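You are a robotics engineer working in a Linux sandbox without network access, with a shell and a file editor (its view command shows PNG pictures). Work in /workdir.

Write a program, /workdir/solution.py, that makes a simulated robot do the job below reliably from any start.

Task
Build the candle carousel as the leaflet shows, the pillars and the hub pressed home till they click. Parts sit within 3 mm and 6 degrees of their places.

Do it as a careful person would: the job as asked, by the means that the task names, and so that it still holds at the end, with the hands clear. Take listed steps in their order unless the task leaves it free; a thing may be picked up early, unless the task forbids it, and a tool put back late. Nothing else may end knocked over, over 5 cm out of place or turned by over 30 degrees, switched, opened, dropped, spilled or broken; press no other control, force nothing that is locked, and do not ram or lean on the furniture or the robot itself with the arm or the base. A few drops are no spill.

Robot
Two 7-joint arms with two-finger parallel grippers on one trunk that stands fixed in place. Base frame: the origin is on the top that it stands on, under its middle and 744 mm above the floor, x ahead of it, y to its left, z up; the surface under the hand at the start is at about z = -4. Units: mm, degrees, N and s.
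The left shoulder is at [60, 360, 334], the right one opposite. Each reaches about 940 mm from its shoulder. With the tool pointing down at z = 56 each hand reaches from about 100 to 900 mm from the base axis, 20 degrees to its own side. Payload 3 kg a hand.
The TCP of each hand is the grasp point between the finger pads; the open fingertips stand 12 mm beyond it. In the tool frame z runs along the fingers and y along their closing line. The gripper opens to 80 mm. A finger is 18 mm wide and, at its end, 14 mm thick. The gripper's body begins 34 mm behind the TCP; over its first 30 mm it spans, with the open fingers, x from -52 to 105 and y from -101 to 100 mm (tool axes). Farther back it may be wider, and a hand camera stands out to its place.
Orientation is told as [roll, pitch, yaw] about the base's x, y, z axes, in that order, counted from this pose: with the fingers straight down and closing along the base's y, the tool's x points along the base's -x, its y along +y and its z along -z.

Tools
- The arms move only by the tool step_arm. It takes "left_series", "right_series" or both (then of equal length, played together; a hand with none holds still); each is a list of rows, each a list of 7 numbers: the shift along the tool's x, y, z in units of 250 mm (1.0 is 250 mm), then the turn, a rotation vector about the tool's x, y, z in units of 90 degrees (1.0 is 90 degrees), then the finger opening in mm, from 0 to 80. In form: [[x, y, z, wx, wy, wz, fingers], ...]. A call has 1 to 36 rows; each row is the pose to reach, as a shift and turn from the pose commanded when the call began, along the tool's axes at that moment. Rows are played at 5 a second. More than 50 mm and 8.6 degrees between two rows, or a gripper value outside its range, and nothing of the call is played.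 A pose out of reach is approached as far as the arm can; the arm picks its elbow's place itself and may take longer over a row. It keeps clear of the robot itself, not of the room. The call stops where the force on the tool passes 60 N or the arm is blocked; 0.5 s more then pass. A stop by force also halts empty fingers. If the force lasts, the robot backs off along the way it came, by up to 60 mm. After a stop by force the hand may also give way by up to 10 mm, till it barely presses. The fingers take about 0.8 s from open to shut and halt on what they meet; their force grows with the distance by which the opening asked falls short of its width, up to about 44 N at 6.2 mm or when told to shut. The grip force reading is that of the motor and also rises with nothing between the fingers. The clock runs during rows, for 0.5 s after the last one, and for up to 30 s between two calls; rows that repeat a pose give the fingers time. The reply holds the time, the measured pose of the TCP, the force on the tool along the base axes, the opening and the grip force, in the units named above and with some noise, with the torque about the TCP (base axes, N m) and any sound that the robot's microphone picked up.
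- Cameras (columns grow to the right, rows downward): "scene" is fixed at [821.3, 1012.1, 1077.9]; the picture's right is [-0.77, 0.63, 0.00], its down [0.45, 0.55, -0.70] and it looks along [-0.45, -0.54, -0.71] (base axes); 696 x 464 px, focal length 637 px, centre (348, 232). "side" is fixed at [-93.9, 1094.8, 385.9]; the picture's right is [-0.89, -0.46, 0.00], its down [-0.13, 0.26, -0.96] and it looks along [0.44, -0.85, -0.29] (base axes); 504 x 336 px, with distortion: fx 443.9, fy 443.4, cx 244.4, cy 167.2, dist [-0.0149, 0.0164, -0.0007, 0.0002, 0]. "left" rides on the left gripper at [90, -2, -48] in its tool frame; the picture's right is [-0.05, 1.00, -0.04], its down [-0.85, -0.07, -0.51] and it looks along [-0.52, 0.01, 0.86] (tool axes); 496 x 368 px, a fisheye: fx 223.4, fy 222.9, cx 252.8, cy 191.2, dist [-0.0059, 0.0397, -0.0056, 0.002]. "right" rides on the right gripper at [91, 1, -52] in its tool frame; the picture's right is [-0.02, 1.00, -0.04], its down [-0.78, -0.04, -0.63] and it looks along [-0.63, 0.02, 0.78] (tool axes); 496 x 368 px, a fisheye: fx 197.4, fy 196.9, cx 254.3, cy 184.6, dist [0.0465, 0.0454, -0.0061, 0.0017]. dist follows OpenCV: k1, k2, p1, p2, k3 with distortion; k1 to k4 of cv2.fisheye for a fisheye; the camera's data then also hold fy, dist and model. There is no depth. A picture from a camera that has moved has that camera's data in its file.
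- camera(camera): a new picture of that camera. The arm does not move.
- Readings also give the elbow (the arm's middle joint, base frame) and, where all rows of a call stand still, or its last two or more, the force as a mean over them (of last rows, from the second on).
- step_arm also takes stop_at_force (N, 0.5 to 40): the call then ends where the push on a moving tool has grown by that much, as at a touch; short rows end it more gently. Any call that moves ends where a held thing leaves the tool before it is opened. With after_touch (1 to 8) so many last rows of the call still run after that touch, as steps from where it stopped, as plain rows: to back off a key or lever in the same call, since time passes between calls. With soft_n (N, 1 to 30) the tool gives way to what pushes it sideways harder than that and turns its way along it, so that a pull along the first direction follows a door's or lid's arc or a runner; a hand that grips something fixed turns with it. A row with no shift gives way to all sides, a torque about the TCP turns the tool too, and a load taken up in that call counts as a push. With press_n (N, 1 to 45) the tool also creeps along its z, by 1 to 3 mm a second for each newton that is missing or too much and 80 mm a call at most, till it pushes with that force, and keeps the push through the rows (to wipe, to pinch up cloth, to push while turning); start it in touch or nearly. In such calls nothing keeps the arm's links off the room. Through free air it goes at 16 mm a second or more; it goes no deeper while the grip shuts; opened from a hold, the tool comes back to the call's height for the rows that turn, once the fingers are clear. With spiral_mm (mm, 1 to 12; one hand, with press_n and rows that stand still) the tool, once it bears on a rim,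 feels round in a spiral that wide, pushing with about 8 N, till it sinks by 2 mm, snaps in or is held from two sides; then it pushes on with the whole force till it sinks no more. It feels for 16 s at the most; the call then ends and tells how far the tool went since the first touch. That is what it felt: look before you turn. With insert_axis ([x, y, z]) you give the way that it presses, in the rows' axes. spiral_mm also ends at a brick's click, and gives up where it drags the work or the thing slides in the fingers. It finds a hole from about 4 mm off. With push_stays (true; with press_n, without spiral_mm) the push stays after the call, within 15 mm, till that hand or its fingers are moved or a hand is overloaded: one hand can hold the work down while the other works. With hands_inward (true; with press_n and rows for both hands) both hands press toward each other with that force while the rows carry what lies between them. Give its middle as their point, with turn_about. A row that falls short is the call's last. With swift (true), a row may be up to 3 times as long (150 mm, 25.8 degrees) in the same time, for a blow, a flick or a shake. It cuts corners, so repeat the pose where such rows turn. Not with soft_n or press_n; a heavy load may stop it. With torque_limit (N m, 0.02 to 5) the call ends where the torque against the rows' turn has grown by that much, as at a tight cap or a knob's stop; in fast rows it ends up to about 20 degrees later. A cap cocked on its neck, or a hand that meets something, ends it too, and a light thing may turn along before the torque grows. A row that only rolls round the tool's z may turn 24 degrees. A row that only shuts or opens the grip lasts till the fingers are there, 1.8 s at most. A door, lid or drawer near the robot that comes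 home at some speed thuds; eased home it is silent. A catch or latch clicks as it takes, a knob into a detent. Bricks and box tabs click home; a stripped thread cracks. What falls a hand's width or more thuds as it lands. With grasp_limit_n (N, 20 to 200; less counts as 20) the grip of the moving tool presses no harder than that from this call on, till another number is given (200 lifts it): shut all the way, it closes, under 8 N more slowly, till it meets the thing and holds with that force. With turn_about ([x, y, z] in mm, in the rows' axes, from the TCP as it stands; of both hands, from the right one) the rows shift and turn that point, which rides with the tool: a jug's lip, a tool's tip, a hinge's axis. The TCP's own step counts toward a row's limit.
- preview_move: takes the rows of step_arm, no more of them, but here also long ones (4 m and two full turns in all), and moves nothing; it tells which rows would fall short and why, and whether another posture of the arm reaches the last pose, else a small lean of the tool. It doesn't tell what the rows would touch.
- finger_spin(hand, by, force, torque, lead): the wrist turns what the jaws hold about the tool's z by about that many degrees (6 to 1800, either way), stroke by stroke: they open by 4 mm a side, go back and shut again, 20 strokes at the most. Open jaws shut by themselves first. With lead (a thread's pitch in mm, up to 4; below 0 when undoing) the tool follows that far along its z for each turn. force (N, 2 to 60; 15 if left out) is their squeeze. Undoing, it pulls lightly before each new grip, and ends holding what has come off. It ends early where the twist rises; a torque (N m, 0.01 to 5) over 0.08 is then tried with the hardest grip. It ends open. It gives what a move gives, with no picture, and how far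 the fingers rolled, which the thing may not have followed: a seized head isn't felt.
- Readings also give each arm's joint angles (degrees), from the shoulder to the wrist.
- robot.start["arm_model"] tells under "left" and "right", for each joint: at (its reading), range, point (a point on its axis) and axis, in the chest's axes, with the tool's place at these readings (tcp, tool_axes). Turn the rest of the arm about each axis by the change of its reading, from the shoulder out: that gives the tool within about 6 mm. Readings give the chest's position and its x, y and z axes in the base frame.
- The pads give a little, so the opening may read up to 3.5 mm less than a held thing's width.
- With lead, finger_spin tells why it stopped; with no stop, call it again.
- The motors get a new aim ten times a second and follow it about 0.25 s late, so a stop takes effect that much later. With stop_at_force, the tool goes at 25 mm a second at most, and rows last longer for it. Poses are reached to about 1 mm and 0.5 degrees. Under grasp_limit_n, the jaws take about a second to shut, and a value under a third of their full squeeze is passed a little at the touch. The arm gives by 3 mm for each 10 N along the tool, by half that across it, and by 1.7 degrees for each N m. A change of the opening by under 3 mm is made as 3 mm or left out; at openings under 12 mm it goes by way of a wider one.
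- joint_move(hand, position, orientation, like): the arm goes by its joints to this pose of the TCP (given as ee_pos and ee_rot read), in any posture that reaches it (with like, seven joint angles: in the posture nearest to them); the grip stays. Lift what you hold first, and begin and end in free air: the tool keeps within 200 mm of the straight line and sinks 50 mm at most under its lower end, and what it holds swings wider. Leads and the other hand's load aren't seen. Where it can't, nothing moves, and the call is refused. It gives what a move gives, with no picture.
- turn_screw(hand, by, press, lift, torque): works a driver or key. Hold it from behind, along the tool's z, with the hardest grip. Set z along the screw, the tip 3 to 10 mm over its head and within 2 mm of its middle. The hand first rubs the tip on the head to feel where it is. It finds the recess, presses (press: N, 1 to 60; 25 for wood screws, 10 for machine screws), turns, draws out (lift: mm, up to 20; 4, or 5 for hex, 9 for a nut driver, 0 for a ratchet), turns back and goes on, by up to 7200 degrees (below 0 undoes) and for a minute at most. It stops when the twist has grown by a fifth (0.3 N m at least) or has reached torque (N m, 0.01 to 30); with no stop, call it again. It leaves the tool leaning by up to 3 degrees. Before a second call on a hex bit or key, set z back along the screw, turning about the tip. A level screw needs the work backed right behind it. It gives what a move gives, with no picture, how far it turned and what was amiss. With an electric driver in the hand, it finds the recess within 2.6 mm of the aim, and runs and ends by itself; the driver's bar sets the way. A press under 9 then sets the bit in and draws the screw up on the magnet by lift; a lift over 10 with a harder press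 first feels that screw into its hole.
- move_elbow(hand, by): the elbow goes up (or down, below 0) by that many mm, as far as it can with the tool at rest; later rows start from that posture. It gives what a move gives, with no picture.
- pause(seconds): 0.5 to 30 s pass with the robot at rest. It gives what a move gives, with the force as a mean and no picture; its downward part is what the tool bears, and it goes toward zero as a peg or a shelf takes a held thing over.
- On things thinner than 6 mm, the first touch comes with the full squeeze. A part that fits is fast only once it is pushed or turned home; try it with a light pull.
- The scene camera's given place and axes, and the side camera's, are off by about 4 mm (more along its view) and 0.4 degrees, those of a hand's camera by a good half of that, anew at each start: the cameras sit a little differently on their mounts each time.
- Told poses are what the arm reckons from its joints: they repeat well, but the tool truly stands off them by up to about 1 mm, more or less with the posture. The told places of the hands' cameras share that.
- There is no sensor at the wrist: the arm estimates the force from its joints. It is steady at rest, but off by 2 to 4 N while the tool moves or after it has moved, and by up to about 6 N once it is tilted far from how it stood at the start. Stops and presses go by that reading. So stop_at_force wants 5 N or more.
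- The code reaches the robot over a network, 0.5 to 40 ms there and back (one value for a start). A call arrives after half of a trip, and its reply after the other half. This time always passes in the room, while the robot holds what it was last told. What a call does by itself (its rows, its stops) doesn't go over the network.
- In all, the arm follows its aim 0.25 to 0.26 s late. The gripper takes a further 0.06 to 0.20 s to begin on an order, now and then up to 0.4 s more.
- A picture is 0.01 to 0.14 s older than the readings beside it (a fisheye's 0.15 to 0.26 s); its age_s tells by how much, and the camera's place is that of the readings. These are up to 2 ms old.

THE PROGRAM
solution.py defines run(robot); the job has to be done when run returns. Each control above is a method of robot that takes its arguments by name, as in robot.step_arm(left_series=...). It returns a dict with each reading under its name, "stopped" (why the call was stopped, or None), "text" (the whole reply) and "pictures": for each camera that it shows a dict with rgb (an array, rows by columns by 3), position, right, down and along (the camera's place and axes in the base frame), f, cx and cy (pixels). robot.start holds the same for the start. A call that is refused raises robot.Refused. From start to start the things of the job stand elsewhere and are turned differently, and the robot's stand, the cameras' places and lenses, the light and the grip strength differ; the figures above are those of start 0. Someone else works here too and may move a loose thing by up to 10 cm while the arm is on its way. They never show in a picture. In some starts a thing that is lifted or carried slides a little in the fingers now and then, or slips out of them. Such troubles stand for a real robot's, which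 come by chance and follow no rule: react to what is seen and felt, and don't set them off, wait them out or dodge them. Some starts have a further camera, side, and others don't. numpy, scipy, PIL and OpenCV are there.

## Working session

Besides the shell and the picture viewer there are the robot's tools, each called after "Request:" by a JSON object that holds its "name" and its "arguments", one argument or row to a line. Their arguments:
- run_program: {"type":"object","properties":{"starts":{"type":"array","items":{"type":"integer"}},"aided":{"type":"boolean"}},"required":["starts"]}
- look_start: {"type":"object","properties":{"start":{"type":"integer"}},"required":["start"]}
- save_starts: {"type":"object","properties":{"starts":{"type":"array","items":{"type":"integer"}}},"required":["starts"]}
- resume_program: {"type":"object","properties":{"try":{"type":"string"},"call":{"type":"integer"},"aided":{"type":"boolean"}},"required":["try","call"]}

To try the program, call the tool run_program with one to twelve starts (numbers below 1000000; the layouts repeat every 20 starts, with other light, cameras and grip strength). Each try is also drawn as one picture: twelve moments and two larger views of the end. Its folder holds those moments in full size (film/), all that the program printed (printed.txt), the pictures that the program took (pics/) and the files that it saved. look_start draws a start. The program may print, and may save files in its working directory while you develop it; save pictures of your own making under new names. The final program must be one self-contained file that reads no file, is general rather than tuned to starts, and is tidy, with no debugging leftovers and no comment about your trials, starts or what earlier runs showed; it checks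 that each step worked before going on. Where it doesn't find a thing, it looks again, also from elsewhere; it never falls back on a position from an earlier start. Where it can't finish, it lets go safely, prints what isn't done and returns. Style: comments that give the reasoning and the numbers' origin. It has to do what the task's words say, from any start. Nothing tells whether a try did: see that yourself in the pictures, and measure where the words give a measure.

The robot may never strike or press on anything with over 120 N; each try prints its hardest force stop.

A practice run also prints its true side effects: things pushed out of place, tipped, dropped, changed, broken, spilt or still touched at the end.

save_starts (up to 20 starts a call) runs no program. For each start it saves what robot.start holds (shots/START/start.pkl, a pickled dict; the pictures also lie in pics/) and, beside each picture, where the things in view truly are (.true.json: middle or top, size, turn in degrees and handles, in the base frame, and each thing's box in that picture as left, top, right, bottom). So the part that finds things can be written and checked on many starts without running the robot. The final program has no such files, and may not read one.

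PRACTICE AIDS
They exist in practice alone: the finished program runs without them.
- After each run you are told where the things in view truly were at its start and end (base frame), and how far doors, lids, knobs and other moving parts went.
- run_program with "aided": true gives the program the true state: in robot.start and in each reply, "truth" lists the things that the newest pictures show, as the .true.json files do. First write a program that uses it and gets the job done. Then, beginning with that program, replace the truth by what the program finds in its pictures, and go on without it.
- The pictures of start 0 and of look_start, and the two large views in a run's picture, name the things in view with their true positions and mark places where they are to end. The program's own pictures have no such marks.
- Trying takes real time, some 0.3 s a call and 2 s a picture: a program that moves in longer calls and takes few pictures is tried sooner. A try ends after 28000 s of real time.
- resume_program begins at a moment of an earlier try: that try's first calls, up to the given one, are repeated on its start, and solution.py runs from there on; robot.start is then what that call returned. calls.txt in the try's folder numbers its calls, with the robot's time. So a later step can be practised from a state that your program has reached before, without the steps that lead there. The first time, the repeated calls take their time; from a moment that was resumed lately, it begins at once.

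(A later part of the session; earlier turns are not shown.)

```bash
cd /workdir && sed -i "s#    b=Un(io.BytesIO(zlib.decompress(pickle.load(open(d+'/snaps.pkl','rb'))\[n\])))#    S=pickle.load(open(d+'/snaps.pkl','rb')); b=Un(io.BytesIO(zlib.decompress(S[max(k for k in S if k<=n)])))#" dev/t122.py && time OMP_NUM_THREADS=1 python3 dev/t122.py
```

```text
068_start153291 218 bell r157 yaw 42 tilt 42 cost 0.5 -> bell l z39 yaw 42 tilt 42 cost 0.5/37 col 30 
068_start153291 256 toadstool r182 yaw -36 tilt 36 cost 0.2 -> toadstool l z41 yaw -36 tilt 36 cost 0.2/24 col 30 
068_start153291 293 tree r146 yaw -24 tilt 42 cost 0.0 -> tree l z48 yaw -24 tilt 42 cost 0.0/27 col 30 
068_start264312 187 tree r157 yaw -30 tilt 42 cost 0.3 -> tree l z48 yaw -30 tilt 42 cost 0.3/24 col 30 
068_start264312 253 bell r184 yaw -36 tilt 42 cost 0.3 -> bell l z39 yaw -36 tilt 42 cost 0.3/12 col 30 stage
068_start486354 192 bell r165 yaw 60 tilt 42 cost 1.1 -> bell l z39 yaw 12 tilt 36 cost 3.1/34 col 30 
068_start508186 219 bell r174 yaw 18 tilt 36 cost 0.0 -> bell l z39 yaw 18 tilt 36 cost 0.0/20 col 30 
068_start508186 596 hub r157 yaw 10 tilt 40 cost 1.3 -> hub r z34 yaw 10 tilt 40 cost 1.3/18 col 30 
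068_start597375 184 bell r159 yaw 42 tilt 50 cost 11.8 -> tree r z31 yaw -42 tilt 25 cost 0.9/12 col 30 
068_start597375 234 bell r159 yaw -60 tilt 42 cost 1.1 -> bell l z39 yaw -60 tilt 42 cost 1.1/20 col 30 stage
068_start608402 318 toadstool r185 yaw -48 tilt 36 cost 1.0 -> toadstool l z41 yaw -48 tilt 36 cost 1.0/25 col 30 
068_start619207 188 toadstool r178 yaw -18 tilt 36 cost 0.1 -> toadstool l z41 yaw -18 tilt 36 cost 0.1/22 col 30 
068_start619207 224 bell r177 yaw 48 tilt 42 cost 0.3 -> bell l z39 yaw 48 tilt 42 cost 0.3/31 col 30 
068_start719422 241 toadstool r185 yaw -48 tilt 36 cost 0.8 -> toadstool l z41 yaw -48 tilt 36 cost 0.8/21 col 30 
068_start720228 257 bell r160 yaw -42 tilt 42 cost 0.2 -> bell l z39 yaw -42 tilt 42 cost 0.2/21 col 30 
068_start942270 629 hub r177 yaw 14 tilt 40 cost 1.2 -> hub r z34 yaw 14 tilt 40 cost 1.2/19 col 30 
072_start131647 190 bell r178 yaw 48 tilt 42 cost 0.3 -> bell l z39 yaw 48 tilt 42 cost 0.3/29 col 30 
072_start131647 226 toadstool r179 yaw -24 tilt 42 cost 2.1 -> toadstool r z41 yaw -24 tilt 42 cost 2.1/26 col 30 
072_start142478 183 bell r132 yaw -6 tilt 50 cost 19.2 -> tree r z31 yaw -42 tilt 25 cost 2.6/13 col 30 
072_start475521 179 tree r182 yaw -12 tilt 36 cost 0.3 -> tree l z48 yaw -12 tilt 36 cost 0.3/34 col 30 
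072_start475521 210 toadstool r155 yaw -12 tilt 42 cost 0.1 -> toadstool l z41 yaw -12 tilt 42 cost 0.1/27 col 30 
072_start586542 321 toadstool r183 yaw -42 tilt 36 cost 0.1 -> toadstool l z41 yaw -42 tilt 36 cost 0.1/17 col 30 
072_start697563 214 toadstool r158 yaw -24 tilt 42 cost 0.2 -> toadstool l z41 yaw -24 tilt 42 cost 0.2/31 col 30 
072_start819605 181 bell r184 yaw -36 tilt 36 cost 0.2 -> bell l z39 yaw -36 tilt 36 cost 0.2/26 col 30 
072_start920626 251 bell r173 yaw 18 tilt 36 cost 0.0 -> bell l z39 yaw 18 tilt 36 cost 0.0/24 col 30 
072_start920626 661 hub r156 yaw 10 tilt 40 cost 1.7 -> hub r z34 yaw 10 tilt 40 cost 1.7/17 col 30 
072_start931457 188 bell r153 yaw 54 tilt 42 cost 0.2 -> bell l z39 yaw 54 tilt 42 cost 0.2/26 col 30 
072_start931457 258 tree r171 yaw -24 tilt 36 cost 13.0 -> tree l z24 yaw -24 tilt 36 cost 13.0/34 col 30 
073_start231837 217 bell r154 yaw 36 tilt 42 cost 0.4 -> bell l z39 yaw 36 tilt 42 cost 0.4/12 col 30 stage
073_start231837 297 tree r172 yaw -24 tilt 36 cost 19.8 -> tree l z24 yaw -24 tilt 36 cost 19.8/40 col 30 
073_start242668 216 bell r163 yaw -48 tilt 42 cost 0.3 -> bell l z39 yaw -48 tilt 42 cost 0.3/22 col 30 
073_start342858 192 bell r132 yaw -6 tilt 50 cost 19.3 -> tree r z31 yaw -42 tilt 25 cost 2.8/12 col 30 
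073_start464690 633 hub r178 yaw 14 tilt 40 cost 1.4 -> hub r z34 yaw 14 tilt 40 cost 1.4/19 col 30 
073_start575711 182 bell r156 yaw 42 tilt 42 cost 0.1 -> bell l z39 yaw 42 tilt 42 cost 0.1/33 col 30 
073_start575711 218 toadstool r182 yaw -36 tilt 36 cost 0.2 -> toadstool l z41 yaw -36 tilt 36 cost 0.2/26 col 30 
073_start575711 248 tree r148 yaw -24 tilt 42 cost 0.0 -> tree l z48 yaw -24 tilt 42 cost 0.0/24 col 30 
073_start686732 225 bell r184 yaw 48 tilt 36 cost 0.2 -> bell l z39 yaw 48 tilt 36 cost 0.2/27 col 30 
073_start686732 289 tree r157 yaw 18 tilt 42 cost 0.1 -> tree l z48 yaw 18 tilt 42 cost 0.1/37 col 30 
073_start808774 191 bell r165 yaw 60 tilt 42 cost 1.6 -> bell l z39 yaw 12 tilt 36 cost 3.5/23 col 30 
073_start919795 257 bell r159 yaw -36 tilt 50 cost 9.3 -> bell r z39 yaw -36 tilt 50 cost 9.3/29 col 30 
075_start109194 191 bell r165 yaw 60 tilt 42 cost 1.4 -> bell l z39 yaw 12 tilt 36 cost 3.1/29 col 30 
075_start210215 188 bell r159 yaw 42 tilt 50 cost 14.7 -> tree r z31 yaw -54 tilt 25 cost 1.4/12 col 30 
075_start432257 222 bell r154 yaw 54 tilt 42 cost 0.4 -> bell l z39 yaw 54 tilt 42 cost 0.4/31 col 30 
075_start432257 262 tree r172 yaw -48 tilt 36 cost 0.1 -> tree l z48 yaw -48 tilt 36 cost 0.1/18 col 30 
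075_start543278 253 bell r131 yaw -66 tilt 50 cost 14.2 -> bell l z39 yaw -30 tilt 50 cost 14.1/53 col 30 
075_start543278 268 bell r131 yaw 18 tilt 50 cost 0.4 -> bell l z39 yaw -24 tilt 51 cost 0.2/37 col 30 
075_start543278 282 bell r132 yaw -24 tilt 45 cost 0.0 -> bell l z39 yaw -24 tilt 53 cost 3.0/37 col 30 
075_start776131 187 bell r156 yaw 42 tilt 42 cost 0.3 -> bell l z39 yaw 42 tilt 42 cost 0.3/29 col 30 
075_start776131 219 tree r148 yaw -30 tilt 42 cost 0.0 -> tree l z48 yaw -30 tilt 42 cost 0.0/27 col 30 
075_start776131 262 toadstool r182 yaw -36 tilt 36 cost 0.2 -> toadstool l z41 yaw -36 tilt 36 cost 0.2/23 col 30 
075_start876321 209 toadstool r155 yaw -12 tilt 42 cost 0.5 -> toadstool l z41 yaw -12 tilt 42 cost 0.5/40 col 30 
075_start876321 241 tree r182 yaw -12 tilt 36 cost 0.2 -> tree l z48 yaw -12 tilt 36 cost 0.2/24 col 30 
075_start887152 185 toadstool r178 yaw 24 tilt 36 cost 5.3 -> toadstool l z41 yaw 24 tilt 36 cost 5.3/37 col 30 
075_start987342 276 toadstool r185 yaw -36 tilt 36 cost 7.1 -> toadstool r z41 yaw -36 tilt 36 cost 7.1/28 col 30 
real	5m42.242s
user	11m9.914s
sys	0m0.319s
```

```bash
cd /workdir && diff -r src_bak_074 src | grep -c '^[<>]' && python3 - <<'E'
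import pickle
print([k for k in pickle.load(open('/workdir/runs/075_start543278/snaps.pkl','rb')) if 170<k<270])
E
python3 dev/build.py resume=075_start543278:250 stop=candle; ls runs | tail -3
```

```text
28
[183, 200, 214, 230, 250, 268]
2670 lines
075_start987342
075_start998173
076_start543278
```

```bash
cd /workdir && tail -c 300 solution.py | cut -c1-80; grep -c '' solution.py; grep -a -o '^RESUME=([0-9]*' solution.py; grep -a '^STOP_AT' solution.py; ls runs | tail -2
```

```text
1/Kvcb+1CY3uYZlaKHjm9TygLzTKsWNGs0zyd/K4tf2lO93b44sWN4oKMLQJyHPv6l35s3BW3u+GxPYx
2669
RESUME=(250
STOP_AT='candle'
075_start998173
076_start543278
```

Request:
{"name": "resume_program", "arguments": {
  "try": "075_start543278",
  "call": 250
}}

```text
start 543278: the program ran to its end; ended at 444 s after 73 calls; force stops 0; side effects: the hand isn't clear of cc spindle; picture: runs/077_start543278/film.png
truly, at the start (base frame, mm): carousel base middle [367.0, -129.0, 15.0], turned -102.0 degrees; spindle middle [431.0, 104.0, 103.0], turned -89.0 degrees; carousel disc middle [220.0, 137.0, 14.0], turned -45.0 degrees; fir tree middle [243.0, 257.0, 28.0], turned -89.0 degrees; toadstool middle [195.0, 221.0, 21.0], turned 113.0 degrees; wooden bell middle [176.0, 298.0, 22.0], turned 34.0 degrees; three-armed crown middle [419.0, -408.0, 19.0], turned 83.0 degrees; vane middle [214.0, -549.0, 21.0], turned -90.0 degrees; vane middle [263.0, -549.0, 21.0], turned -90.0 degrees; vane middle [312.0, -549.0, 21.0], turned -90.0 degrees; vane middle [361.0, -548.0, 21.0], turned -90.0 degrees; vane middle [410.0, -548.0, 21.0], turned -90.0 degrees; vane middle [460.0, -547.0, 21.0], turned -90.0 degrees; small red candle middle [331.0, 245.0, 33.0], turned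 163.0 degrees; small red candle middle [332.0, 198.0, 33.0], turned -61.0 degrees; small red candle middle [334.0, 151.0, 33.0], turned -145.0 degrees
truly, at the end (base frame, mm): carousel base middle [367.0, -129.0, 15.0], turned -102.0 degrees; spindle middle [367.0, -128.0, 120.0], turned -102.0 degrees; carousel disc middle [367.0, -128.0, 60.0], turned 140.0 degrees; fir tree middle [389.0, -102.0, 79.0], turned 27.0 degrees; toadstool middle [333.0, -122.0, 73.0], turned -115.0 degrees; wooden bell middle [379.0, -160.0, 74.0], turned -60.0 degrees; three-armed crown middle [419.0, -408.0, 19.0], turned 83.0 degrees; vane middle [214.0, -549.0, 21.0], turned -90.0 degrees; vane middle [263.0, -549.0, 21.0], turned -90.0 degrees; vane middle [312.0, -549.0, 21.0], turned -90.0 degrees; vane middle [361.0, -548.0, 21.0], turned -90.0 degrees; vane middle [410.0, -548.0, 21.0], turned -90.0 degrees; vane middle [460.0, -547.0, 21.0], turned -90.0 degrees; small red candle middle [331.0, 245.0, 33.0], turned 163.0 degrees; small red candle middle [332.0, 198.0, 33.0], turned -61.0 degrees; small red candle middle [334.0, 151.0, 33.0], turned -145.0 degrees
```

```bash
cd /workdir && dev/sum.sh 077 && cat > dev/x_tray.py <<'E'

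_up=upgrade
def upgrade(s):
    s.world.things=[t for t in s.world.things if t.kind!='tray']; del s.world.right_edge; _up(s)
E
python3 dev/build.py resume=075_start432257:559 stop=crown extra=dev/x_tray.py
```

```text
== 077_start543278
[323 444s] STOPPED
2674 lines
```

Request:
{"name": "resume_program", "arguments": {
  "try": "075_start432257",
  "call": 559
}}

```text
start 432257: the program ran to its end; ended at 972 s after 215 calls; force stops 0; side effects: the hand isn't clear of cc pillar1; picture: runs/078_start432257/film.png
truly, at the start (base frame, mm): carousel base middle [368.0, 20.0, 16.0], turned -91.0 degrees; spindle middle [475.0, 228.0, 100.0], turned -83.0 degrees; carousel disc middle [277.0, 235.0, 15.0], turned -30.0 degrees; fir tree middle [220.0, 295.0, 28.0], turned 29.0 degrees; toadstool middle [269.0, 364.0, 22.0], turned 59.0 degrees; wooden bell middle [209.0, 395.0, 23.0], turned 80.0 degrees; three-armed crown middle [444.0, -240.0, 19.0], turned -70.0 degrees; vane middle [272.0, -460.0, 22.0], turned -81.0 degrees; vane middle [318.0, -453.0, 22.0], turned -81.0 degrees; vane middle [365.0, -446.0, 22.0], turned -81.0 degrees; vane middle [411.0, -439.0, 22.0], turned -81.0 degrees; vane middle [458.0, -432.0, 22.0], turned -81.0 degrees; vane middle [504.0, -425.0, 22.0], turned -81.0 degrees; small red candle middle [366.0, 353.0, 33.0], turned 19.0 degrees; small red candle middle [372.0, 308.0, 33.0], turned 132.0 degrees; small red candle middle [377.0, 263.0, 33.0], turned -94.0 degrees
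truly, at the end (base frame, mm): carousel base middle [368.0, 21.0, 16.0], turned -91.0 degrees; spindle middle [368.0, 21.0, 116.0], turned -118.0 degrees; carousel disc middle [368.0, 21.0, 59.0], turned -92.0 degrees; fir tree middle [335.0, 23.0, 78.0], turned -65.0 degrees; toadstool middle [383.0, -8.0, 72.0], turned 33.0 degrees; wooden bell middle [385.0, 50.0, 72.0], turned 125.0 degrees; three-armed crown middle [444.0, -240.0, 19.0], turned -70.0 degrees; vane middle [272.0, -460.0, 22.0], turned -81.0 degrees; vane middle [318.0, -453.0, 22.0], turned -81.0 degrees; vane middle [365.0, -446.0, 22.0], turned -81.0 degrees; vane middle [411.0, -439.0, 22.0], turned -81.0 degrees; vane middle [458.0, -432.0, 22.0], turned -81.0 degrees; vane middle [504.0, -425.0, 22.0], turned -81.0 degrees; small red candle middle [407.0, 86.0, 49.0], turned -140.0 degrees; small red candle middle [293.0, 22.0, 49.0], turned 69.0 degrees; small red candle middle [405.0, -45.0, 49.0], turned -60.0 degrees
```

```bash
cd /workdir && python3 dev/build.py final && cp solution.py solution_final_078.py && rm -rf src_bak_078 && cp -r src src_bak_078 && grep -a -v "search pillar {} \[\]" runs/078_start432257/printed.txt | sed 's/  */ /g' | cut -c1-150 | head -70
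```

```text
2537 lines
[559 0s] PICK pillar left [511. 318. 12.] yaw 96 tilt 9 cost 0.8 q [ 5. 19. -0. 140. 22. 29. 81.] cpu 2
[563 682s] sight pillar agr 0.96 n 212 d [ 0.1 0.8 -3.1] rot [-1.8 -0.2 -0.2] 
[565 685s] >> step_arm stopped in row 7 (left hand): the force on the tool changed by as much as was asked; the commanded pose now lies on the row's l
[566 686s] >> step_arm stopped in row 2 (left hand): the force on the tool changed by as much as was asked; the commanded pose now lies on the row's l
[566 686s] feel miss [ 0.5 -0. 8.4] dF [-0.4 0. 2.7]
[567 687s] !! Setback with the pillar: the fingers stopped short on their way down
[574 698s] PICK pillar left [515. 284. 10.] yaw 95 tilt 10 cost 0.8 q [ 22. 19. -8. 144. 47. 15. 64.] cpu 4
[578 703s] sight pillar agr 0.96 n 242 d [-0.5 0.6 0.4] rot [-0.5 -0. -0. ] 
[580 706s] >> step_arm stopped in row 7 (left hand): the force on the tool changed by as much as was asked; the commanded pose now lies on the row's l
[581 707s] >> step_arm stopped in row 2 (left hand): the force on the tool changed by as much as was asked; the commanded pose now lies on the row's l
[581 707s] feel miss [-0.1 0.2 11.3] dF [0. 0.4 0.3]
[582 708s] !! Setback with the pillar: the fingers stopped short on their way down
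[589 718s] PICK pillar left [517. 252. 11.] yaw 95 tilt 10 cost 0.9 q [ 26. 20. -9. 143. 46. 15. 69.] cpu 6
[593 725s] sight pillar agr 0.92 n 204 d [-0. 0.8 -0.5] rot [-0.5 -0. -0. ] 
[595 728s] >> step_arm stopped in row 7 (left hand): the force on the tool changed by as much as was asked; the commanded pose now lies on the row's l
[596 729s] >> step_arm stopped in row 2 (left hand): the force on the tool changed by as much as was asked; the commanded pose now lies on the row's l
[596 729s] feel miss [ 0.5 0.6 10.8] dF [-1.9 1. 1.2]
[597 730s] !! Setback with the pillar: the fingers stopped short on their way down
[604 742s] PICK pillar left [518. 251. 9.] yaw -85 tilt -10 cost 0.6 q [ 26. 20. -9. 143. 46. 15. -111.] cpu 9
[608 750s] sight pillar agr 0.96 n 221 d [-0.4 0.1 0.4] rot [-0.3 -0. -0.1] 
[610 753s] >> step_arm stopped in row 8 (left hand): the force on the tool changed by as much as was asked; the commanded pose now lies on the row's l
[611 754s] >> step_arm stopped in row 2 (left hand): the force on the tool changed by as much as was asked; the commanded pose now lies on the row's l
[611 754s] feel miss [-0.1 -0.7 11.5] dF [1.7 0.4 0.4]
[612 755s] !! Setback with the pillar: the fingers stopped short on their way down
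[619 765s] PICK pillar left [514. 285. 10.] yaw -85 tilt -10 cost 0.7 q [ 22. 19. -9. 144. 46. 15. -115.] cpu 12
[623 774s] sight pillar agr 0.98 n 164 d [-0.1 -0.2 0.4] rot [-0.1 -0. -0.1] 
[625 776s] >> step_arm stopped in row 6 (left hand): the force on the tool changed by as much as was asked; the commanded pose now lies on the row's l
[626 777s] >> step_arm stopped in row 2 (left hand): the force on the tool changed by as much as was asked; the commanded pose now lies on the row's l
[626 777s] feel miss [ 0.7 0.1 11.3] dF [-0.8 0.1 -1.2]
[627 778s] !! Setback with the pillar: the fingers stopped short on their way down
[634 788s] PICK pillar left [511. 318. 10.] yaw -85 tilt -10 cost 0.7 q [ 17. 18. -8. 145. 46. 15. -120.] cpu 14
[638 796s] sight pillar agr 0.97 n 124 d [-0.4 -1.2 0.2] rot [0.1 0. 0. ] 
[640 799s] >> step_arm stopped in row 7 (left hand): the force on the tool changed by as much as was asked; the commanded pose now lies on the row's l
[641 800s] >> step_arm stopped in row 2 (left hand): the force on the tool changed by as much as was asked; the commanded pose now lies on the row's l
[641 800s] feel miss [ 0.4 0.2 10.9] dF [-0.1 -0.5 1. ]
[642 801s] !! Setback with the pillar: the fingers stopped short on their way down
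[649 811s] PICK pillar left [511. 318. 10.] yaw -85 tilt 20 cost 0.6 q [ 7. 19. 0. 141. -46. 30. -34.] cpu 17
[652 817s] sight pillar agr 0.97 n 141 d [-0.2 -1.2 -0.1] rot [1.2 0.1 0.1] 
[654 819s] >> step_arm stopped in row 7 (left hand): the force on the tool changed by as much as was asked; the commanded pose now lies on the row's l
[655 820s] >> step_arm stopped in row 2 (left hand): the force on the tool changed by as much as was asked; the commanded pose now lies on the row's l
[655 820s] feel miss [ 0.1 -0.2 12.7] dF [0.3 0.9 1.2]
[656 821s] !! Setback with the pillar: the fingers stopped short on their way down
[663 829s] PICK pillar left [517. 252. 11.] yaw 95 tilt 30 cost 9.7 q [ 9. 20. 0. 138. 65. 33. 46.] cpu 19
[667 836s] sight pillar agr 0.97 n 201 d [ 0.1 1. -0.5] rot [-0.1 -0. -0. ] 
[669 838s] >> step_arm stopped in row 7 (left hand): the force on the tool changed by as much as was asked; the commanded pose now lies on the row's l
[670 839s] >> step_arm stopped in row 2 (left hand): the force on the tool changed by as much as was asked; the commanded pose now lies on the row's l
[670 839s] feel miss [ 0.1 0.1 10.5] dF [0.4 0.1 0.2]
[671 840s] !! Setback with the pillar: the fingers stopped short on their way down
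[679 853s] PICK pillar left [511. 318. 13.] yaw 95 tilt 29 cost 13.0 q [ -1. 20. -0. 138. 51. 40. 51.] cpu 22
[682 858s] sight pillar agr 0.98 n 232 d [ 0.1 0.4 -1.2] rot [-0.5 -0. -0. ] 
[684 861s] >> step_arm stopped in row 8 (left hand): the force on the tool changed by as much as was asked; the commanded pose now lies on the row's l
[685 862s] >> step_arm stopped in row 2 (left hand): the force on the tool changed by as much as was asked; the commanded pose now lies on the row's l
[685 862s] feel miss [ 0.8 -0.6 6.3] dF [-0.8 1.4 0.4]
[686 863s] !! Setback with the pillar: the fingers stopped short on their way down
[694 874s] PICK pillar left [514. 284. 13.] yaw 95 tilt 30 cost 13.3 q [ 3. 21. -0. 137. 54. 39. 53.] cpu 25
[698 880s] sight pillar agr 0.96 n 64 d [-0.1 0.2 -0.1] rot [-3.1 -0.3 0.4] 
[700 883s] >> step_arm stopped in row 7 (left hand): the force on the tool changed by as much as was asked; the commanded pose now lies on the row's l
[701 884s] >> step_arm stopped in row 1 (left hand): the force on the tool changed by as much as was asked; the commanded pose now lies on the row's l
[701 884s] feel miss [0.2 0. 2.9] dF [ 0.4 -0.4 1.7]
[704 886s] sight pillar agr 0.94 n 51 d [ 0. -1. 1.3] rot [0.6 0.1 0.1] 
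[711 893s] !! Setback with the pillar: the fingers shut to 0.0 mm
[719 904s] search pillar {'fallen': True} [('[520. 341.7 2.4] lean 90.4 yaw 4.9', 0.98)] 0.6s
[719 904s] PICK pillar left [521. 319. 9.] yaw -87 tilt -10 cost 15.4 q [ 5. 19. 0. 140. 24. 25. -104.] cpu 28
[722 912s] sight pillar agr 0.97 n 111 d [-0.3 -0.4 0.3] rot [-0.1 -0. -0.1] 
[724 915s] feel miss [0.1 0.4 0.4] dF [ 1.3 0.8 -0.4]
[726 916s] sight pillar agr 0.96 n 172 d [-0.2 0.9 1.3] rot [0.2 0. 0.1] 
[732 922s] width 14.8 exp 15.6
[736 926s] held pillar agr 0.81 n 50 tcp [-0.2 -1.2 -0.4] rot [-0. 0. -0.2] foot [-0.2 -1.3 -0.4] w 14.8 
[736 926s] PICK pillar right [400. -94. 470.] yaw 18 tilt -9 cost 0.0 q [ 18. -40. -11. 134. 43. 79. -8.] cpu 30
[742 934s] sight pillar agr 0.87 n 96 d [ 0.1 -3.7 0.3] rot [-0.5 -0.1 -0.1] 
```

Request:
{"name": "run_program", "arguments": {
  "starts": [198363,209384,310405,421426,532447,643468,754489,865510,976531,187552,298573,309598]
}}

```text
start 198363: the program ran to its end; ended at 1113 s after 949 calls; force stops 0; side effects: none; picture: runs/079_start198363/film.png
truly, at the start (base frame, mm): carousel base middle [327.0, 5.0, 16.0], turned -105.0 degrees; spindle middle [485.0, 197.0, 99.0], turned -85.0 degrees; carousel disc middle [288.0, 190.0, 15.0], turned 21.0 degrees; fir tree middle [264.0, 276.0, 28.0], turned 85.0 degrees; toadstool middle [217.0, 385.0, 21.0], turned 19.0 degrees; wooden bell middle [308.0, 334.0, 22.0], turned -125.0 degrees; three-armed crown middle [436.0, -254.0, 20.0], turned -15.0 degrees; vane middle [260.0, -456.0, 22.0], turned -81.0 degrees; vane middle [307.0, -449.0, 22.0], turned -81.0 degrees; vane middle [353.0, -442.0, 22.0], turned -81.0 degrees; vane middle [399.0, -435.0, 22.0],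 turned -81.0 degrees; vane middle [445.0, -428.0, 22.0], turned -81.0 degrees; vane middle [491.0, -421.0, 22.0], turned -81.0 degrees; small red candle middle [381.0, 325.0, 33.0], turned -85.0 degrees; small red candle middle [385.0, 280.0, 33.0], turned 59.0 degrees; small red candle middle [389.0, 236.0, 33.0], turned 96.0 degrees
truly, at the end (base frame, mm): carousel base middle [326.0, 6.0, 16.0], turned -105.0 degrees; spindle middle [326.0, 7.0, 115.0], turned -114.0 degrees; carousel disc middle [325.0, 6.0, 59.0], turned 132.0 degrees; fir tree middle [349.0, 29.0, 77.0], turned 133.0 degrees; toadstool middle [294.0, 16.0, 71.0], turned -105.0 degrees; wooden bell middle [332.0, -26.0, 72.0], turned 158.0 degrees; three-armed crown middle [342.0, 2.0, 182.0], turned -15.0 degrees; vane middle [309.0, -50.0, 238.0], turned -107.0 degrees; vane middle [368.0, -36.0, 238.0], turned -47.0 degrees; vane middle [344.0, 66.0, 237.0], turned 73.0 degrees; vane middle [285.0, 52.0, 238.0], turned 133.0 degrees; vane middle [268.0, -6.0, 238.0], turned -167.0 degrees; vane middle [385.0, 22.0, 237.0], turned 13.0 degrees; small red candle middle [254.0, 25.0, 49.0], turned 116.0 degrees; small red candle middle [379.0, 59.0, 49.0], turned -121.0 degrees; small red candle middle [345.0, -66.0, 49.0], turned 119.0 degrees
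Setback with the bell or tree: the bell does not show where it should be
The carousel is built.

start 209384: the program ran to its end; ended at 1075 s after 923 calls; force stops 0; side effects: none; picture: runs/079_start209384/film.png
truly, at the start (base frame, mm): carousel base middle [349.0, -104.0, 18.0], turned -54.0 degrees; spindle middle [510.0, 120.0, 102.0], turned -94.0 degrees; carousel disc middle [329.0, 153.0, 18.0], turned -173.0 degrees; fir tree middle [362.0, 276.0, 31.0], turned 59.0 degrees; toadstool middle [314.0, 224.0, 24.0], turned -159.0 degrees; wooden bell middle [303.0, 300.0, 25.0], turned 143.0 degrees; three-armed crown middle [437.0, -325.0, 19.0], turned 143.0 degrees; vane middle [219.0, -476.0, 25.0], turned -105.0 degrees; vane middle [264.0, -488.0, 25.0], turned -105.0 degrees; vane middle [309.0, -500.0, 25.0], turned -105.0 degrees; vane middle [354.0, -512.0, 25.0], turned -105.0 degrees; vane middle [399.0, -524.0, 25.0], turned -105.0 degrees; vane middle [444.0, -537.0, 25.0], turned -105.0 degrees; small red candle middle [428.0, 260.0, 36.0], turned -94.0 degrees; small red candle middle [425.0, 215.0, 36.0], turned 123.0 degrees; small red candle middle [437.0, 147.0, 36.0], turned 17.0 degrees
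truly, at the end (base frame, mm): carousel base middle [349.0, -104.0, 18.0], turned -53.0 degrees; spindle middle [349.0, -104.0, 118.0], turned -128.0 degrees; carousel disc middle [349.0, -104.0, 61.0], turned -173.0 degrees; fir tree middle [345.0, -72.0, 80.0], turned 168.0 degrees; toadstool middle [323.0, -124.0, 74.0], turned 124.0 degrees; wooden bell middle [379.0, -117.0, 75.0], turned -155.0 degrees; three-armed crown middle [351.0, -121.0, 184.0], turned -83.0 degrees; vane middle [385.0, -151.0, 241.0], turned -54.0 degrees; vane middle [289.0, -109.0, 240.0], turned -174.0 degrees; vane middle [325.0, -158.0, 241.0], turned -114.0 degrees; vane middle [313.0, -54.0, 240.0], turned 126.0 degrees; vane middle [373.0, -48.0, 240.0], turned 66.0 degrees; vane middle [409.0, -96.0, 240.0], turned 6.0 degrees; small red candle middle [290.0, -149.0, 52.0], turned -80.0 degrees; small red candle middle [418.0, -134.0, 52.0], turned -178.0 degrees; small red candle middle [341.0, -31.0, 52.0], turned 161.0 degrees
The carousel is built.

start 310405: the program ran to its end; ended at 1216 s after 981 calls; force stops 0; side effects: none; picture: runs/079_start310405/film.png
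truly, at the start (base frame, mm): carousel base middle [355.0, -36.0, 16.0], turned -109.0 degrees; spindle middle [470.0, 148.0, 101.0], turned -96.0 degrees; carousel disc middle [282.0, 203.0, 15.0], turned 4.0 degrees; fir tree middle [327.0, 305.0, 28.0], turned 1.0 degrees; toadstool middle [251.0, 288.0, 22.0], turned -153.0 degrees; wooden bell middle [244.0, 371.0, 23.0], turned -140.0 degrees; three-armed crown middle [403.0, -296.0, 20.0], turned -96.0 degrees; vane middle [199.0, -390.0, 22.0], turned -103.0 degrees; vane middle [245.0, -401.0, 22.0], turned -103.0 degrees; vane middle [291.0, -411.0, 23.0], turned -103.0 degrees; vane middle [337.0, -422.0, 23.0], turned -103.0 degrees; vane middle [383.0, -433.0, 22.0], turned -103.0 degrees; vane middle [428.0, -444.0, 22.0], turned -103.0 degrees; small red candle middle [395.0, 294.0, 34.0], turned 71.0 degrees; small red candle middle [390.0, 249.0, 34.0], turned 83.0 degrees; small red candle middle [374.0, 177.0, 34.0], turned 5.0 degrees
truly, at the end (base frame, mm): carousel base middle [355.0, -36.0, 16.0], turned -110.0 degrees; spindle middle [355.0, -36.0, 117.0], turned -125.0 degrees; carousel disc middle [355.0, -36.0, 60.0], turned -115.0 degrees; fir tree middle [325.0, -22.0, 79.0], turned -25.0 degrees; toadstool middle [358.0, -69.0, 72.0], turned -154.0 degrees; wooden bell middle [383.0, -17.0, 73.0], turned -20.0 degrees; three-armed crown middle [342.0, -47.0, 184.0], turned -139.0 degrees; vane middle [336.0, -93.0, 241.0], turned -109.0 degrees; vane middle [375.0, 23.0, 240.0], turned 71.0 degrees; vane middle [396.0, -81.0, 240.0], turned -49.0 degrees; vane middle [416.0, -23.0, 240.0], turned 11.0 degrees; vane middle [316.0, 11.0, 241.0], turned 131.0 degrees; vane middle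 [296.0, -47.0, 241.0], turned -169.0 degrees; small red candle middle [284.0, -11.0, 50.0], turned -78.0 degrees; small red candle middle [369.0, -110.0, 50.0], turned 148.0 degrees; small red candle middle [413.0, 13.0, 50.0], turned -100.0 degrees
Setback with the pillar: the pillar slid in the fingers
Setback with the pillar: the pillar slid in the fingers
The carousel is built.

start 421426: the program ran to its end; ended at 1105 s after 940 calls; force stops 0; side effects: none; picture: runs/079_start421426/film.png
truly, at the start (base frame, mm): carousel base middle [302.0, 40.0, 18.0], turned -74.0 degrees; spindle middle [466.0, 223.0, 104.0], turned -90.0 degrees; carousel disc middle [261.0, 242.0, 17.0], turned 22.0 degrees; fir tree middle [307.0, 369.0, 31.0], turned -128.0 degrees; toadstool middle [247.0, 323.0, 24.0], turned -1.0 degrees; wooden bell middle [223.0, 421.0, 25.0], turned 6.0 degrees; three-armed crown middle [354.0, -256.0, 22.0], turned -67.0 degrees; vane middle [248.0, -459.0, 24.0], turned -69.0 degrees; vane middle [293.0, -441.0, 25.0], turned -69.0 degrees; vane middle [337.0, -424.0, 25.0], turned -69.0 degrees; vane middle [382.0, -406.0, 25.0], turned -69.0 degrees; vane middle [427.0, -389.0, 24.0], turned -69.0 degrees; vane middle [472.0, -372.0, 24.0], turned -69.0 degrees; small red candle middle [346.0, 367.0, 36.0], turned -148.0 degrees; small red candle middle [372.0, 314.0, 36.0], turned -140.0 degrees; small red candle middle [372.0, 268.0, 36.0], turned 19.0 degrees
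truly, at the end (base frame, mm): carousel base middle [302.0, 40.0, 18.0], turned -74.0 degrees; spindle middle [302.0, 41.0, 121.0], turned -133.0 degrees; carousel disc middle [302.0, 40.0, 62.0], turned 161.0 degrees; fir tree middle [314.0, 72.0, 81.0], turned -91.0 degrees; toadstool middle [269.0, 34.0, 75.0], turned -115.0 degrees; wooden bell middle [325.0, 15.0, 76.0], turned -102.0 degrees; three-armed crown middle [319.0, 46.0, 189.0], turned 16.0 degrees; vane middle [317.0, -19.0, 247.0], turned -77.0 degrees; vane middle [258.0, -1.0, 247.0], turned -137.0 degrees; vane middle [243.0, 59.0, 247.0], turned 163.0 degrees; vane middle [348.0, 84.0, 246.0], turned 43.0 degrees; vane middle [289.0, 102.0, 246.0], turned 103.0 degrees; vane middle [363.0, 24.0, 246.0], turned -17.0 degrees; small red candle middle [228.0, 20.0, 52.0], turned 48.0 degrees; small red candle middle [357.0, -14.0, 52.0], turned -114.0 degrees; small red candle middle [321.0, 115.0, 52.0], turned 144.0 degrees
The carousel is built.

start 532447: the program ran to its end; ended at 1210 s after 1004 calls; force stops 0; side effects: none; picture: runs/079_start532447/film.png
truly, at the start (base frame, mm): carousel base middle [397.0, -70.0, 21.0], turned -80.0 degrees; spindle middle [419.0, 125.0, 105.0], turned -101.0 degrees; carousel disc middle [225.0, 180.0, 20.0], turned -114.0 degrees; fir tree middle [287.0, 284.0, 33.0], turned 80.0 degrees; toadstool middle [203.0, 252.0, 26.0], turned -99.0 degrees; wooden bell middle [236.0, 333.0, 27.0], turned 6.0 degrees; three-armed crown middle [398.0, -365.0, 25.0], turned 114.0 degrees; vane middle [224.0, -525.0, 27.0], turned -97.0 degrees; vane middle [271.0, -531.0, 27.0], turned -97.0 degrees; vane middle [318.0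, -537.0, 27.0], turned -97.0 degrees; vane middle [364.0, -542.0, 27.0], turned -97.0 degrees; vane middle [411.0, -548.0, 27.0], turned -97.0 degrees; vane middle [458.0, -554.0, 27.0], turned -97.0 degrees; small red candle middle [353.0, 275.0, 38.0], turned 106.0 degrees; small red candle middle [345.0, 230.0, 38.0], turned -170.0 degrees; small red candle middle [336.0, 186.0, 38.0], turned 95.0 degrees
truly, at the end (base frame, mm): carousel base middle [439.0, -148.0, 21.0], turned -81.0 degrees; spindle middle [439.0, -148.0, 121.0], turned -131.0 degrees; carousel disc middle [439.0, -147.0, 64.0], turned -83.0 degrees; fir tree middle [406.0, -151.0, 83.0], turned -44.0 degrees; toadstool middle [459.0, -174.0, 76.0], turned -82.0 degrees; wooden bell middle [452.0, -117.0, 77.0], turned -14.0 degrees; three-armed crown middle [433.0, -164.0, 188.0], turned -111.0 degrees; vane middle [395.0, -188.0, 245.0], turned -137.0 degrees; vane middle [382.0, -129.0, 245.0], turned 163.0 degrees; vane middle [453.0, -207.0, 245.0], turned -77.0 degrees; vane middle [485.0, -106.0, 244.0], turned 43.0 degrees; vane middle [427.0, -87.0, 245.0], turned 103.0 degrees; vane middle [498.0, -165.0, 245.0], turned -17.0 degrees; small red candle middle [466.0, -77.0, 54.0], turned -5.0 degrees; small red candle middle [487.0, -206.0, 54.0], turned -65.0 degrees; small red candle middle [364.0, -160.0, 54.0], turned -5.0 degrees
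The base is not where it was.
The carousel is built.

start 643468: the program ran to its end; ended at 1174 s after 964 calls; force stops 0; side effects: none; picture: runs/079_start643468/film.png
truly, at the start (base frame, mm): carousel base middle [394.0, -54.0, 16.0], turned -122.0 degrees; spindle middle [473.0, 208.0, 105.0], turned -91.0 degrees; carousel disc middle [278.0, 226.0, 15.0], turned -2.0 degrees; fir tree middle [278.0, 390.0, 29.0], turned -32.0 degrees; toadstool middle [248.0, 428.0, 22.0], turned -21.0 degrees; wooden bell middle [220.0, 338.0, 23.0], turned -2.0 degrees; three-armed crown middle [423.0, -290.0, 20.0], turned 86.0 degrees; vane middle [227.0, -424.0, 23.0], turned -92.0 degrees; vane middle [276.0, -426.0, 23.0], turned -92.0 degrees; vane middle [326.0, -428.0, 23.0], turned -92.0 degrees; vane middle [375.0, -430.0, 23.0], turned -92.0 degrees; vane middle [425.0, -432.0, 23.0], turned -92.0 degrees; vane middle [474.0, -435.0, 23.0], turned -92.0 degrees; small red candle middle [361.0, 364.0, 35.0], turned 73.0 degrees; small red candle middle [362.0, 306.0, 35.0], turned -15.0 degrees; small red candle middle [383.0, 260.0, 35.0], turned 161.0 degrees
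truly, at the end (base frame, mm): carousel base middle [394.0, -53.0, 16.0], turned -123.0 degrees; spindle middle [394.0, -53.0, 122.0], turned -117.0 degrees; carousel disc middle [394.0, -53.0, 62.0], turned -114.0 degrees; fir tree middle [363.0, -39.0, 82.0], turned 154.0 degrees; toadstool middle [398.0, -88.0, 75.0], turned 109.0 degrees; wooden bell middle [422.0, -33.0, 76.0], turned 125.0 degrees; three-armed crown middle [378.0, -61.0, 192.0], turned -153.0 degrees; vane middle [424.0, -108.0, 252.0], turned -63.0 degrees; vane middle [365.0, 5.0, 251.0], turned 117.0 degrees; vane middle [331.0, -49.0, 252.0], turned 177.0 degrees; vane middle [459.0, -55.0, 251.0], turned -3.0 degrees; vane middle [360.0, -105.0, 252.0], turned -123.0 degrees; vane middle [429.0, 2.0, 251.0], turned 57.0 degrees; small red candle middle [327.0, -11.0, 52.0], turned -78.0 degrees; small red candle middle [464.0, -17.0, 52.0], turned 12.0 degrees; small red candle middle [391.0, -133.0, 52.0], turned 42.0 degrees
Setback with the candle: the candle slid in the fingers
Setback with the vane: the vane slid in the fingers
The carousel is built.

start 754489: the program ran to its end; ended at 1167 s after 994 calls; force stops 0; side effects: none; picture: runs/079_start754489/film.png
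truly, at the start (base frame, mm): carousel base middle [339.0, -43.0, 13.0], turned -60.0 degrees; spindle middle [474.0, 172.0, 95.0], turned -91.0 degrees; carousel disc middle [284.0, 208.0, 12.0], turned -82.0 degrees; fir tree middle [271.0, 367.0, 25.0], turned -176.0 degrees; toadstool middle [321.0, 306.0, 18.0], turned -83.0 degrees; wooden bell middle [256.0, 294.0, 19.0], turned -165.0 degrees; three-armed crown middle [420.0, -312.0, 18.0], turned -16.0 degrees; vane middle [262.0, -435.0, 19.0], turned -97.0 degrees; vane middle [308.0, -440.0, 19.0], turned -97.0 degrees; vane middle [354.0, -446.0, 19.0], turned -97.0 degrees; vane middle [400.0, -451.0, 19.0], turned -97.0 degrees; vane middle [446.0, -457.0, 19.0], turned -97.0 degrees; vane middle [492.0, -463.0, 19.0], turned -97.0 degrees; small red candle middle [386.0, 309.0, 30.0], turned 173.0 degrees; small red candle middle [385.0, 265.0, 30.0], turned 119.0 degrees; small red candle middle [404.0, 217.0, 30.0], turned -32.0 degrees
truly, at the end (base frame, mm): carousel base middle [338.0, -43.0, 13.0], turned -60.0 degrees; spindle middle [339.0, -43.0, 111.0], turned -118.0 degrees; carousel disc middle [339.0, -43.0, 55.0], turned -58.0 degrees; fir tree middle [311.0, -60.0, 74.0], turned 24.0 degrees; toadstool middle [367.0, -58.0, 67.0], turned 63.0 degrees; wooden bell middle [338.0, -11.0, 68.0], turned -67.0 degrees; three-armed crown middle [339.0, -60.0, 177.0], turned -90.0 degrees; vane middle [280.0, -44.0, 233.0], turned -178.0 degrees; vane middle [371.0, -93.0, 233.0], turned -58.0 degrees; vane middle [400.0, -40.0, 232.0], turned 2.0 degrees; vane middle [312.0, -95.0, 233.0], turned -118.0 degrees; vane middle [368.0, 11.0, 232.0], turned 62.0 degrees; vane middle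 [308.0, 9.0, 232.0], turned 122.0 degrees; small red candle middle [338.0, 31.0, 46.0], turned 21.0 degrees; small red candle middle [274.0, -80.0, 46.0], turned 100.0 degrees; small red candle middle [403.0, -80.0, 46.0], turned 45.0 degrees
Setback with the disc: the disc left the fingers
The carousel is built.

start 865510: the program ran to its end; ended at 1238 s after 1030 calls; force stops 0; side effects: none; picture: runs/079_start865510/film.png
truly, at the start (base frame, mm): carousel base middle [304.0, 3.0, 22.0], turned -102.0 degrees; spindle middle [503.0, 184.0, 105.0], turned -91.0 degrees; carousel disc middle [291.0, 208.0, 21.0], turned -113.0 degrees; fir tree middle [261.0, 391.0, 34.0], turned -72.0 degrees; toadstool middle [252.0, 279.0, 27.0], turned -51.0 degrees; wooden bell middle [308.0, 352.0, 28.0], turned 100.0 degrees; three-armed crown middle [369.0, -236.0, 25.0], turned 66.0 degrees; vane middle [222.0, -424.0, 28.0], turned -82.0 degrees; vane middle [269.0, -418.0, 28.0], turned -82.0 degrees; vane middle [315.0, -411.0, 28.0], turned -82.0 degrees; vane middle [361.0, -405.0, 28.0], turned -82.0 degrees; vane middle [408.0, -399.0, 28.0], turned -82.0 degrees; vane middle [454.0, -393.0, 28.0], turned -82.0 degrees; small red candle middle [412.0, 322.0, 39.0], turned -91.0 degrees; small red candle middle [412.0, 277.0, 39.0], turned -1.0 degrees; small red candle middle [411.0, 232.0, 39.0], turned -91.0 degrees
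truly, at the end (base frame, mm): carousel base middle [304.0, 5.0, 22.0], turned -102.0 degrees; spindle middle [304.0, 5.0, 121.0], turned -125.0 degrees; carousel disc middle [304.0, 5.0, 65.0], turned -104.0 degrees; fir tree middle [272.0, 13.0, 84.0], turned 78.0 degrees; toadstool middle [313.0, -27.0, 77.0], turned -41.0 degrees; wooden bell middle [327.0, 28.0, 78.0], turned 154.0 degrees; three-armed crown middle [299.0, 22.0, 188.0], turned 108.0 degrees; vane middle [293.0, -54.0, 245.0], turned -101.0 degrees; vane middle [351.0, -34.0, 244.0], turned -41.0 degrees; vane middle [259.0, 45.0, 244.0], turned 139.0 degrees; vane middle [316.0, 65.0, 244.0], turned 79.0 degrees; vane middle [248.0, -14.0, 245.0], turned -161.0 degrees; vane middle [362.0, 26.0, 244.0], turned 19.0 degrees; small red candle middle [231.0, 20.0, 55.0], turned -39.0 degrees; small red candle middle [355.0, 60.0, 55.0], turned 179.0 degrees; small red candle middle [327.0, -67.0, 55.0], turned -56.0 degrees
The disc is not where it was.
Setback with the disc: something was moved
Setback with the candle: a close look calls for another plan
The carousel is built.

start 976531: the program ran to its end; ended at 1182 s after 966 calls; force stops 0; side effects: none; picture: runs/079_start976531/film.png
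truly, at the start (base frame, mm): carousel base middle [292.0, 6.0, 19.0], turned -56.0 degrees; spindle middle [450.0, 230.0, 103.0], turned -84.0 degrees; carousel disc middle [238.0, 236.0, 18.0], turned 77.0 degrees; fir tree middle [194.0, 299.0, 31.0], turned 100.0 degrees; toadstool middle [242.0, 348.0, 25.0], turned 46.0 degrees; wooden bell middle [210.0, 407.0, 26.0], turned 171.0 degrees; three-armed crown middle [462.0, -296.0, 22.0], turned 91.0 degrees; vane middle [266.0, -424.0, 25.0], turned -92.0 degrees; vane middle [313.0, -426.0, 25.0], turned -92.0 degrees; vane middle [360.0, -428.0, 25.0], turned -92.0 degrees; vane middle [407.0, -430.0, 25.0], turned -92.0 degrees; vane middle [453.0, -432.0, 25.0], turned -92.0 degrees; vane middle [500.0, -433.0, 25.0], turned -92.0 degrees; small red candle middle [345.0, 350.0, 37.0], turned 69.0 degrees; small red candle middle [350.0, 305.0, 37.0], turned -65.0 degrees; small red candle middle [354.0, 261.0, 37.0], turned -138.0 degrees
truly, at the end (base frame, mm): carousel base middle [293.0, 6.0, 19.0], turned -56.0 degrees; spindle middle [293.0, 6.0, 119.0], turned -128.0 degrees; carousel disc middle [293.0, 6.0, 62.0], turned -173.0 degrees; fir tree middle [288.0, 38.0, 81.0], turned -94.0 degrees; toadstool middle [267.0, -13.0, 74.0], turned -18.0 degrees; wooden bell middle [323.0, -6.0, 75.0], turned 144.0 degrees; three-armed crown middle [278.0, 14.0, 185.0], turned 154.0 degrees; vane middle [232.0, 2.0, 242.0], turned -176.0 degrees; vane middle [326.0, -45.0, 241.0], turned -56.0 degrees; vane middle [266.0, -49.0, 242.0], turned -116.0 degrees; vane middle [320.0, 60.0, 242.0], turned 64.0 degrees; vane middle [353.0, 9.0, 241.0], turned 4.0 degrees; vane middle [259.0, 56.0, 242.0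], turned 124.0 degrees; small red candle middle [287.0, 81.0, 52.0], turned 140.0 degrees; small red candle middle [360.0, -26.0, 52.0], turned 27.0 degrees; small red candle middle [231.0, -36.0, 52.0], turned 175.0 degrees
Setback with the disc: joint_move was refused: it found no way there; nothing moved
Setback with the candle: joint_move was refused: it found no way there; nothing moved
The carousel is built.

start 187552: the program ran to its end; ended at 1197 s after 995 calls; force stops 0; side effects: none; picture: runs/079_start187552/film.png
truly, at the start (base frame, mm): carousel base middle [340.0, -46.0, 14.0], turned -105.0 degrees; spindle middle [455.0, 209.0, 97.0], turned -92.0 degrees; carousel disc middle [268.0, 227.0, 13.0], turned 75.0 degrees; fir tree middle [216.0, 346.0, 26.0], turned -178.0 degrees; toadstool middle [272.0, 355.0, 19.0], turned 136.0 degrees; wooden bell middle [236.0, 411.0, 20.0], turned -92.0 degrees; three-armed crown middle [373.0, -225.0, 9.0], turned -168.0 degrees; vane middle [274.0, -478.0, 20.0], turned -76.0 degrees; vane middle [320.0, -467.0, 20.0], turned -76.0 degrees; vane middle [365.0, -456.0, 20.0], turned -76.0 degrees; vane middle [410.0, -445.0, 20.0], turned -76.0 degrees; vane middle [455.0, -434.0, 20.0], turned -76.0 degrees; vane middle [500.0, -422.0, 20.0], turned -76.0 degrees; small red candle middle [369.0, 348.0, 31.0], turned -92.0 degrees; small red candle middle [367.0, 303.0, 31.0], turned -179.0 degrees; small red candle middle [365.0, 259.0, 31.0], turned -164.0 degrees
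truly, at the end (base frame, mm): carousel base middle [341.0, -44.0, 14.0], turned -108.0 degrees; spindle middle [342.0, -43.0, 113.0], turned -134.0 degrees; carousel disc middle [342.0, -44.0, 56.0], turned -109.0 degrees; fir tree middle [311.0, -33.0, 75.0], turned 172.0 degrees; toadstool middle [348.0, -76.0, 69.0], turned 19.0 degrees; wooden bell middle [367.0, -22.0, 69.0], turned -136.0 degrees; three-armed crown middle [358.0, -49.0, 179.0], turned -18.0 degrees; vane middle [324.0, -100.0, 235.0], turned -108.0 degrees; vane middle [383.0, -87.0, 235.0], turned -48.0 degrees; vane middle [301.0, 2.0, 235.0], turned 132.0 degrees; vane middle [360.0, 15.0, 234.0], turned 72.0 degrees; vane middle [401.0, -30.0, 234.0], turned 12.0 degrees; vane middle [283.0, -55.0, 235.0], turned -168.0 degrees; small red candle middle [397.0, 6.0, 47.0], turned 59.0 degrees; small red candle middle [271.0, -20.0, 47.0], turned 77.0 degrees; small red candle middle [357.0, -117.0, 47.0], turned 177.0 degrees
Setback with the bell or toadstool or tree: joint_move was refused: it found no way there; nothing moved
The carousel is built.

start 298573: the program ran to its end; ended at 1221 s after 1022 calls; force stops 0; side effects: none; picture: runs/079_start298573/film.png
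truly, at the start (base frame, mm): carousel base middle [367.0, -132.0, 19.0], turned -113.0 degrees; spindle middle [423.0, 56.0, 104.0], turned -78.0 degrees; carousel disc middle [235.0, 46.0, 18.0], turned 117.0 degrees; fir tree middle [173.0, 127.0, 31.0], turned 102.0 degrees; toadstool middle [209.0, 152.0, 24.0], turned 52.0 degrees; wooden bell middle [175.0, 182.0, 25.0], turned 57.0 degrees; three-armed crown middle [446.0, -398.0, 23.0], turned -78.0 degrees; vane middle [293.0, -557.0, 25.0], turned -78.0 degrees; vane middle [340.0, -548.0, 25.0], turned -78.0 degrees; vane middle [387.0, -538.0, 25.0], turned -78.0 degrees; vane middle [434.0, -528.0, 25.0], turned -78.0 degrees; vane middle [480.0, -519.0, 25.0], turned -78.0 degrees; vane middle [527.0, -509.0, 25.0], turned -78.0 degrees; small red candle middle [307.0, 174.0, 36.0], turned -61.0 degrees; small red candle middle [293.0, 135.0, 36.0], turned -26.0 degrees; small red candle middle [300.0, 96.0, 36.0], turned 157.0 degrees
truly, at the end (base frame, mm): carousel base middle [343.0, -200.0, 19.0], turned -106.0 degrees; spindle middle [344.0, -200.0, 120.0], turned -103.0 degrees; carousel disc middle [343.0, -200.0, 62.0], turned 136.0 degrees; fir tree middle [367.0, -175.0, 81.0], turned 160.0 degrees; toadstool middle [310.0, -192.0, 75.0], turned -109.0 degrees; wooden bell middle [352.0, -232.0, 76.0], turned 24.0 degrees; three-armed crown middle [331.0, -212.0, 188.0], turned -136.0 degrees; vane middle [285.0, -217.0, 246.0], turned -164.0 degrees; vane middle [330.0, -259.0, 246.0], turned -104.0 degrees; vane middle [359.0, -139.0, 245.0], turned 76.0 degrees; vane middle [300.0, -156.0, 246.0], turned 136.0 degrees; vane middle [389.0, -242.0, 246.0], turned -44.0 degrees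; vane middle [404.0, -182.0, 245.0], turned 16.0 degrees; small red candle middle [361.0, -275.0, 52.0], turned 30.0 degrees; small red candle middle [270.0, -179.0, 52.0], turned -103.0 degrees; small red candle middle [399.0, -148.0, 52.0], turned -67.0 degrees
The base is not where it was.
The carousel is built.

start 309598: the program ran to its end; ended at 1158 s after 992 calls; force stops 0; side effects: none; picture: runs/079_start309598/film.png
truly, at the start (base frame, mm): carousel base middle [367.0, -129.0, 15.0], turned -102.0 degrees; spindle middle [431.0, 104.0, 103.0], turned -89.0 degrees; carousel disc middle [220.0, 137.0, 14.0], turned -45.0 degrees; fir tree middle [243.0, 257.0, 28.0], turned -89.0 degrees; toadstool middle [195.0, 221.0, 21.0], turned 113.0 degrees; wooden bell middle [176.0, 298.0, 22.0], turned 34.0 degrees; three-armed crown middle [419.0, -408.0, 19.0], turned 83.0 degrees; vane middle [214.0, -549.0, 21.0], turned -90.0 degrees; vane middle [263.0, -549.0, 21.0], turned -90.0 degrees; vane middle [312.0, -549.0, 21.0], turned -90.0 degrees; vane middle [361.0, -548.0, 21.0], turned -90.0 degrees; vane middle [410.0, -548.0, 21.0], turned -90.0 degrees; vane middle [460.0, -547.0, 21.0], turned -90.0 degrees; small red candle middle [331.0, 245.0, 33.0], turned 163.0 degrees; small red candle middle [332.0, 198.0, 33.0], turned -61.0 degrees; small red candle middle [334.0, 151.0, 33.0], turned -145.0 degrees
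truly, at the end (base frame, mm): carousel base middle [367.0, -129.0, 15.0], turned -102.0 degrees; spindle middle [367.0, -129.0, 120.0], turned -109.0 degrees; carousel disc middle [367.0, -130.0, 60.0], turned 138.0 degrees; fir tree middle [390.0, -104.0, 80.0], turned -35.0 degrees; toadstool middle [333.0, -123.0, 73.0], turned -108.0 degrees; wooden bell middle [378.0, -162.0, 74.0], turned -63.0 degrees; three-armed crown middle [361.0, -112.0, 189.0], turned 108.0 degrees; vane middle [307.0, -149.0, 249.0], turned -162.0 degrees; vane middle [355.0, -191.0, 249.0], turned -102.0 degrees; vane middle [320.0, -87.0, 249.0], turned 138.0 degrees; vane middle [415.0, -171.0, 248.0], turned -42.0 degrees; vane middle [428.0, -109.0, 248.0], turned 18.0 degrees; vane middle [380.0, -67.0, 248.0], turned 78.0 degrees; small red candle middle [290.0, -114.0, 50.0], turned 78.0 degrees; small red candle middle [391.0, -204.0, 50.0], turned 23.0 degrees; small red candle middle [419.0, -71.0, 50.0], turned -1.0 degrees
The carousel is built.
```

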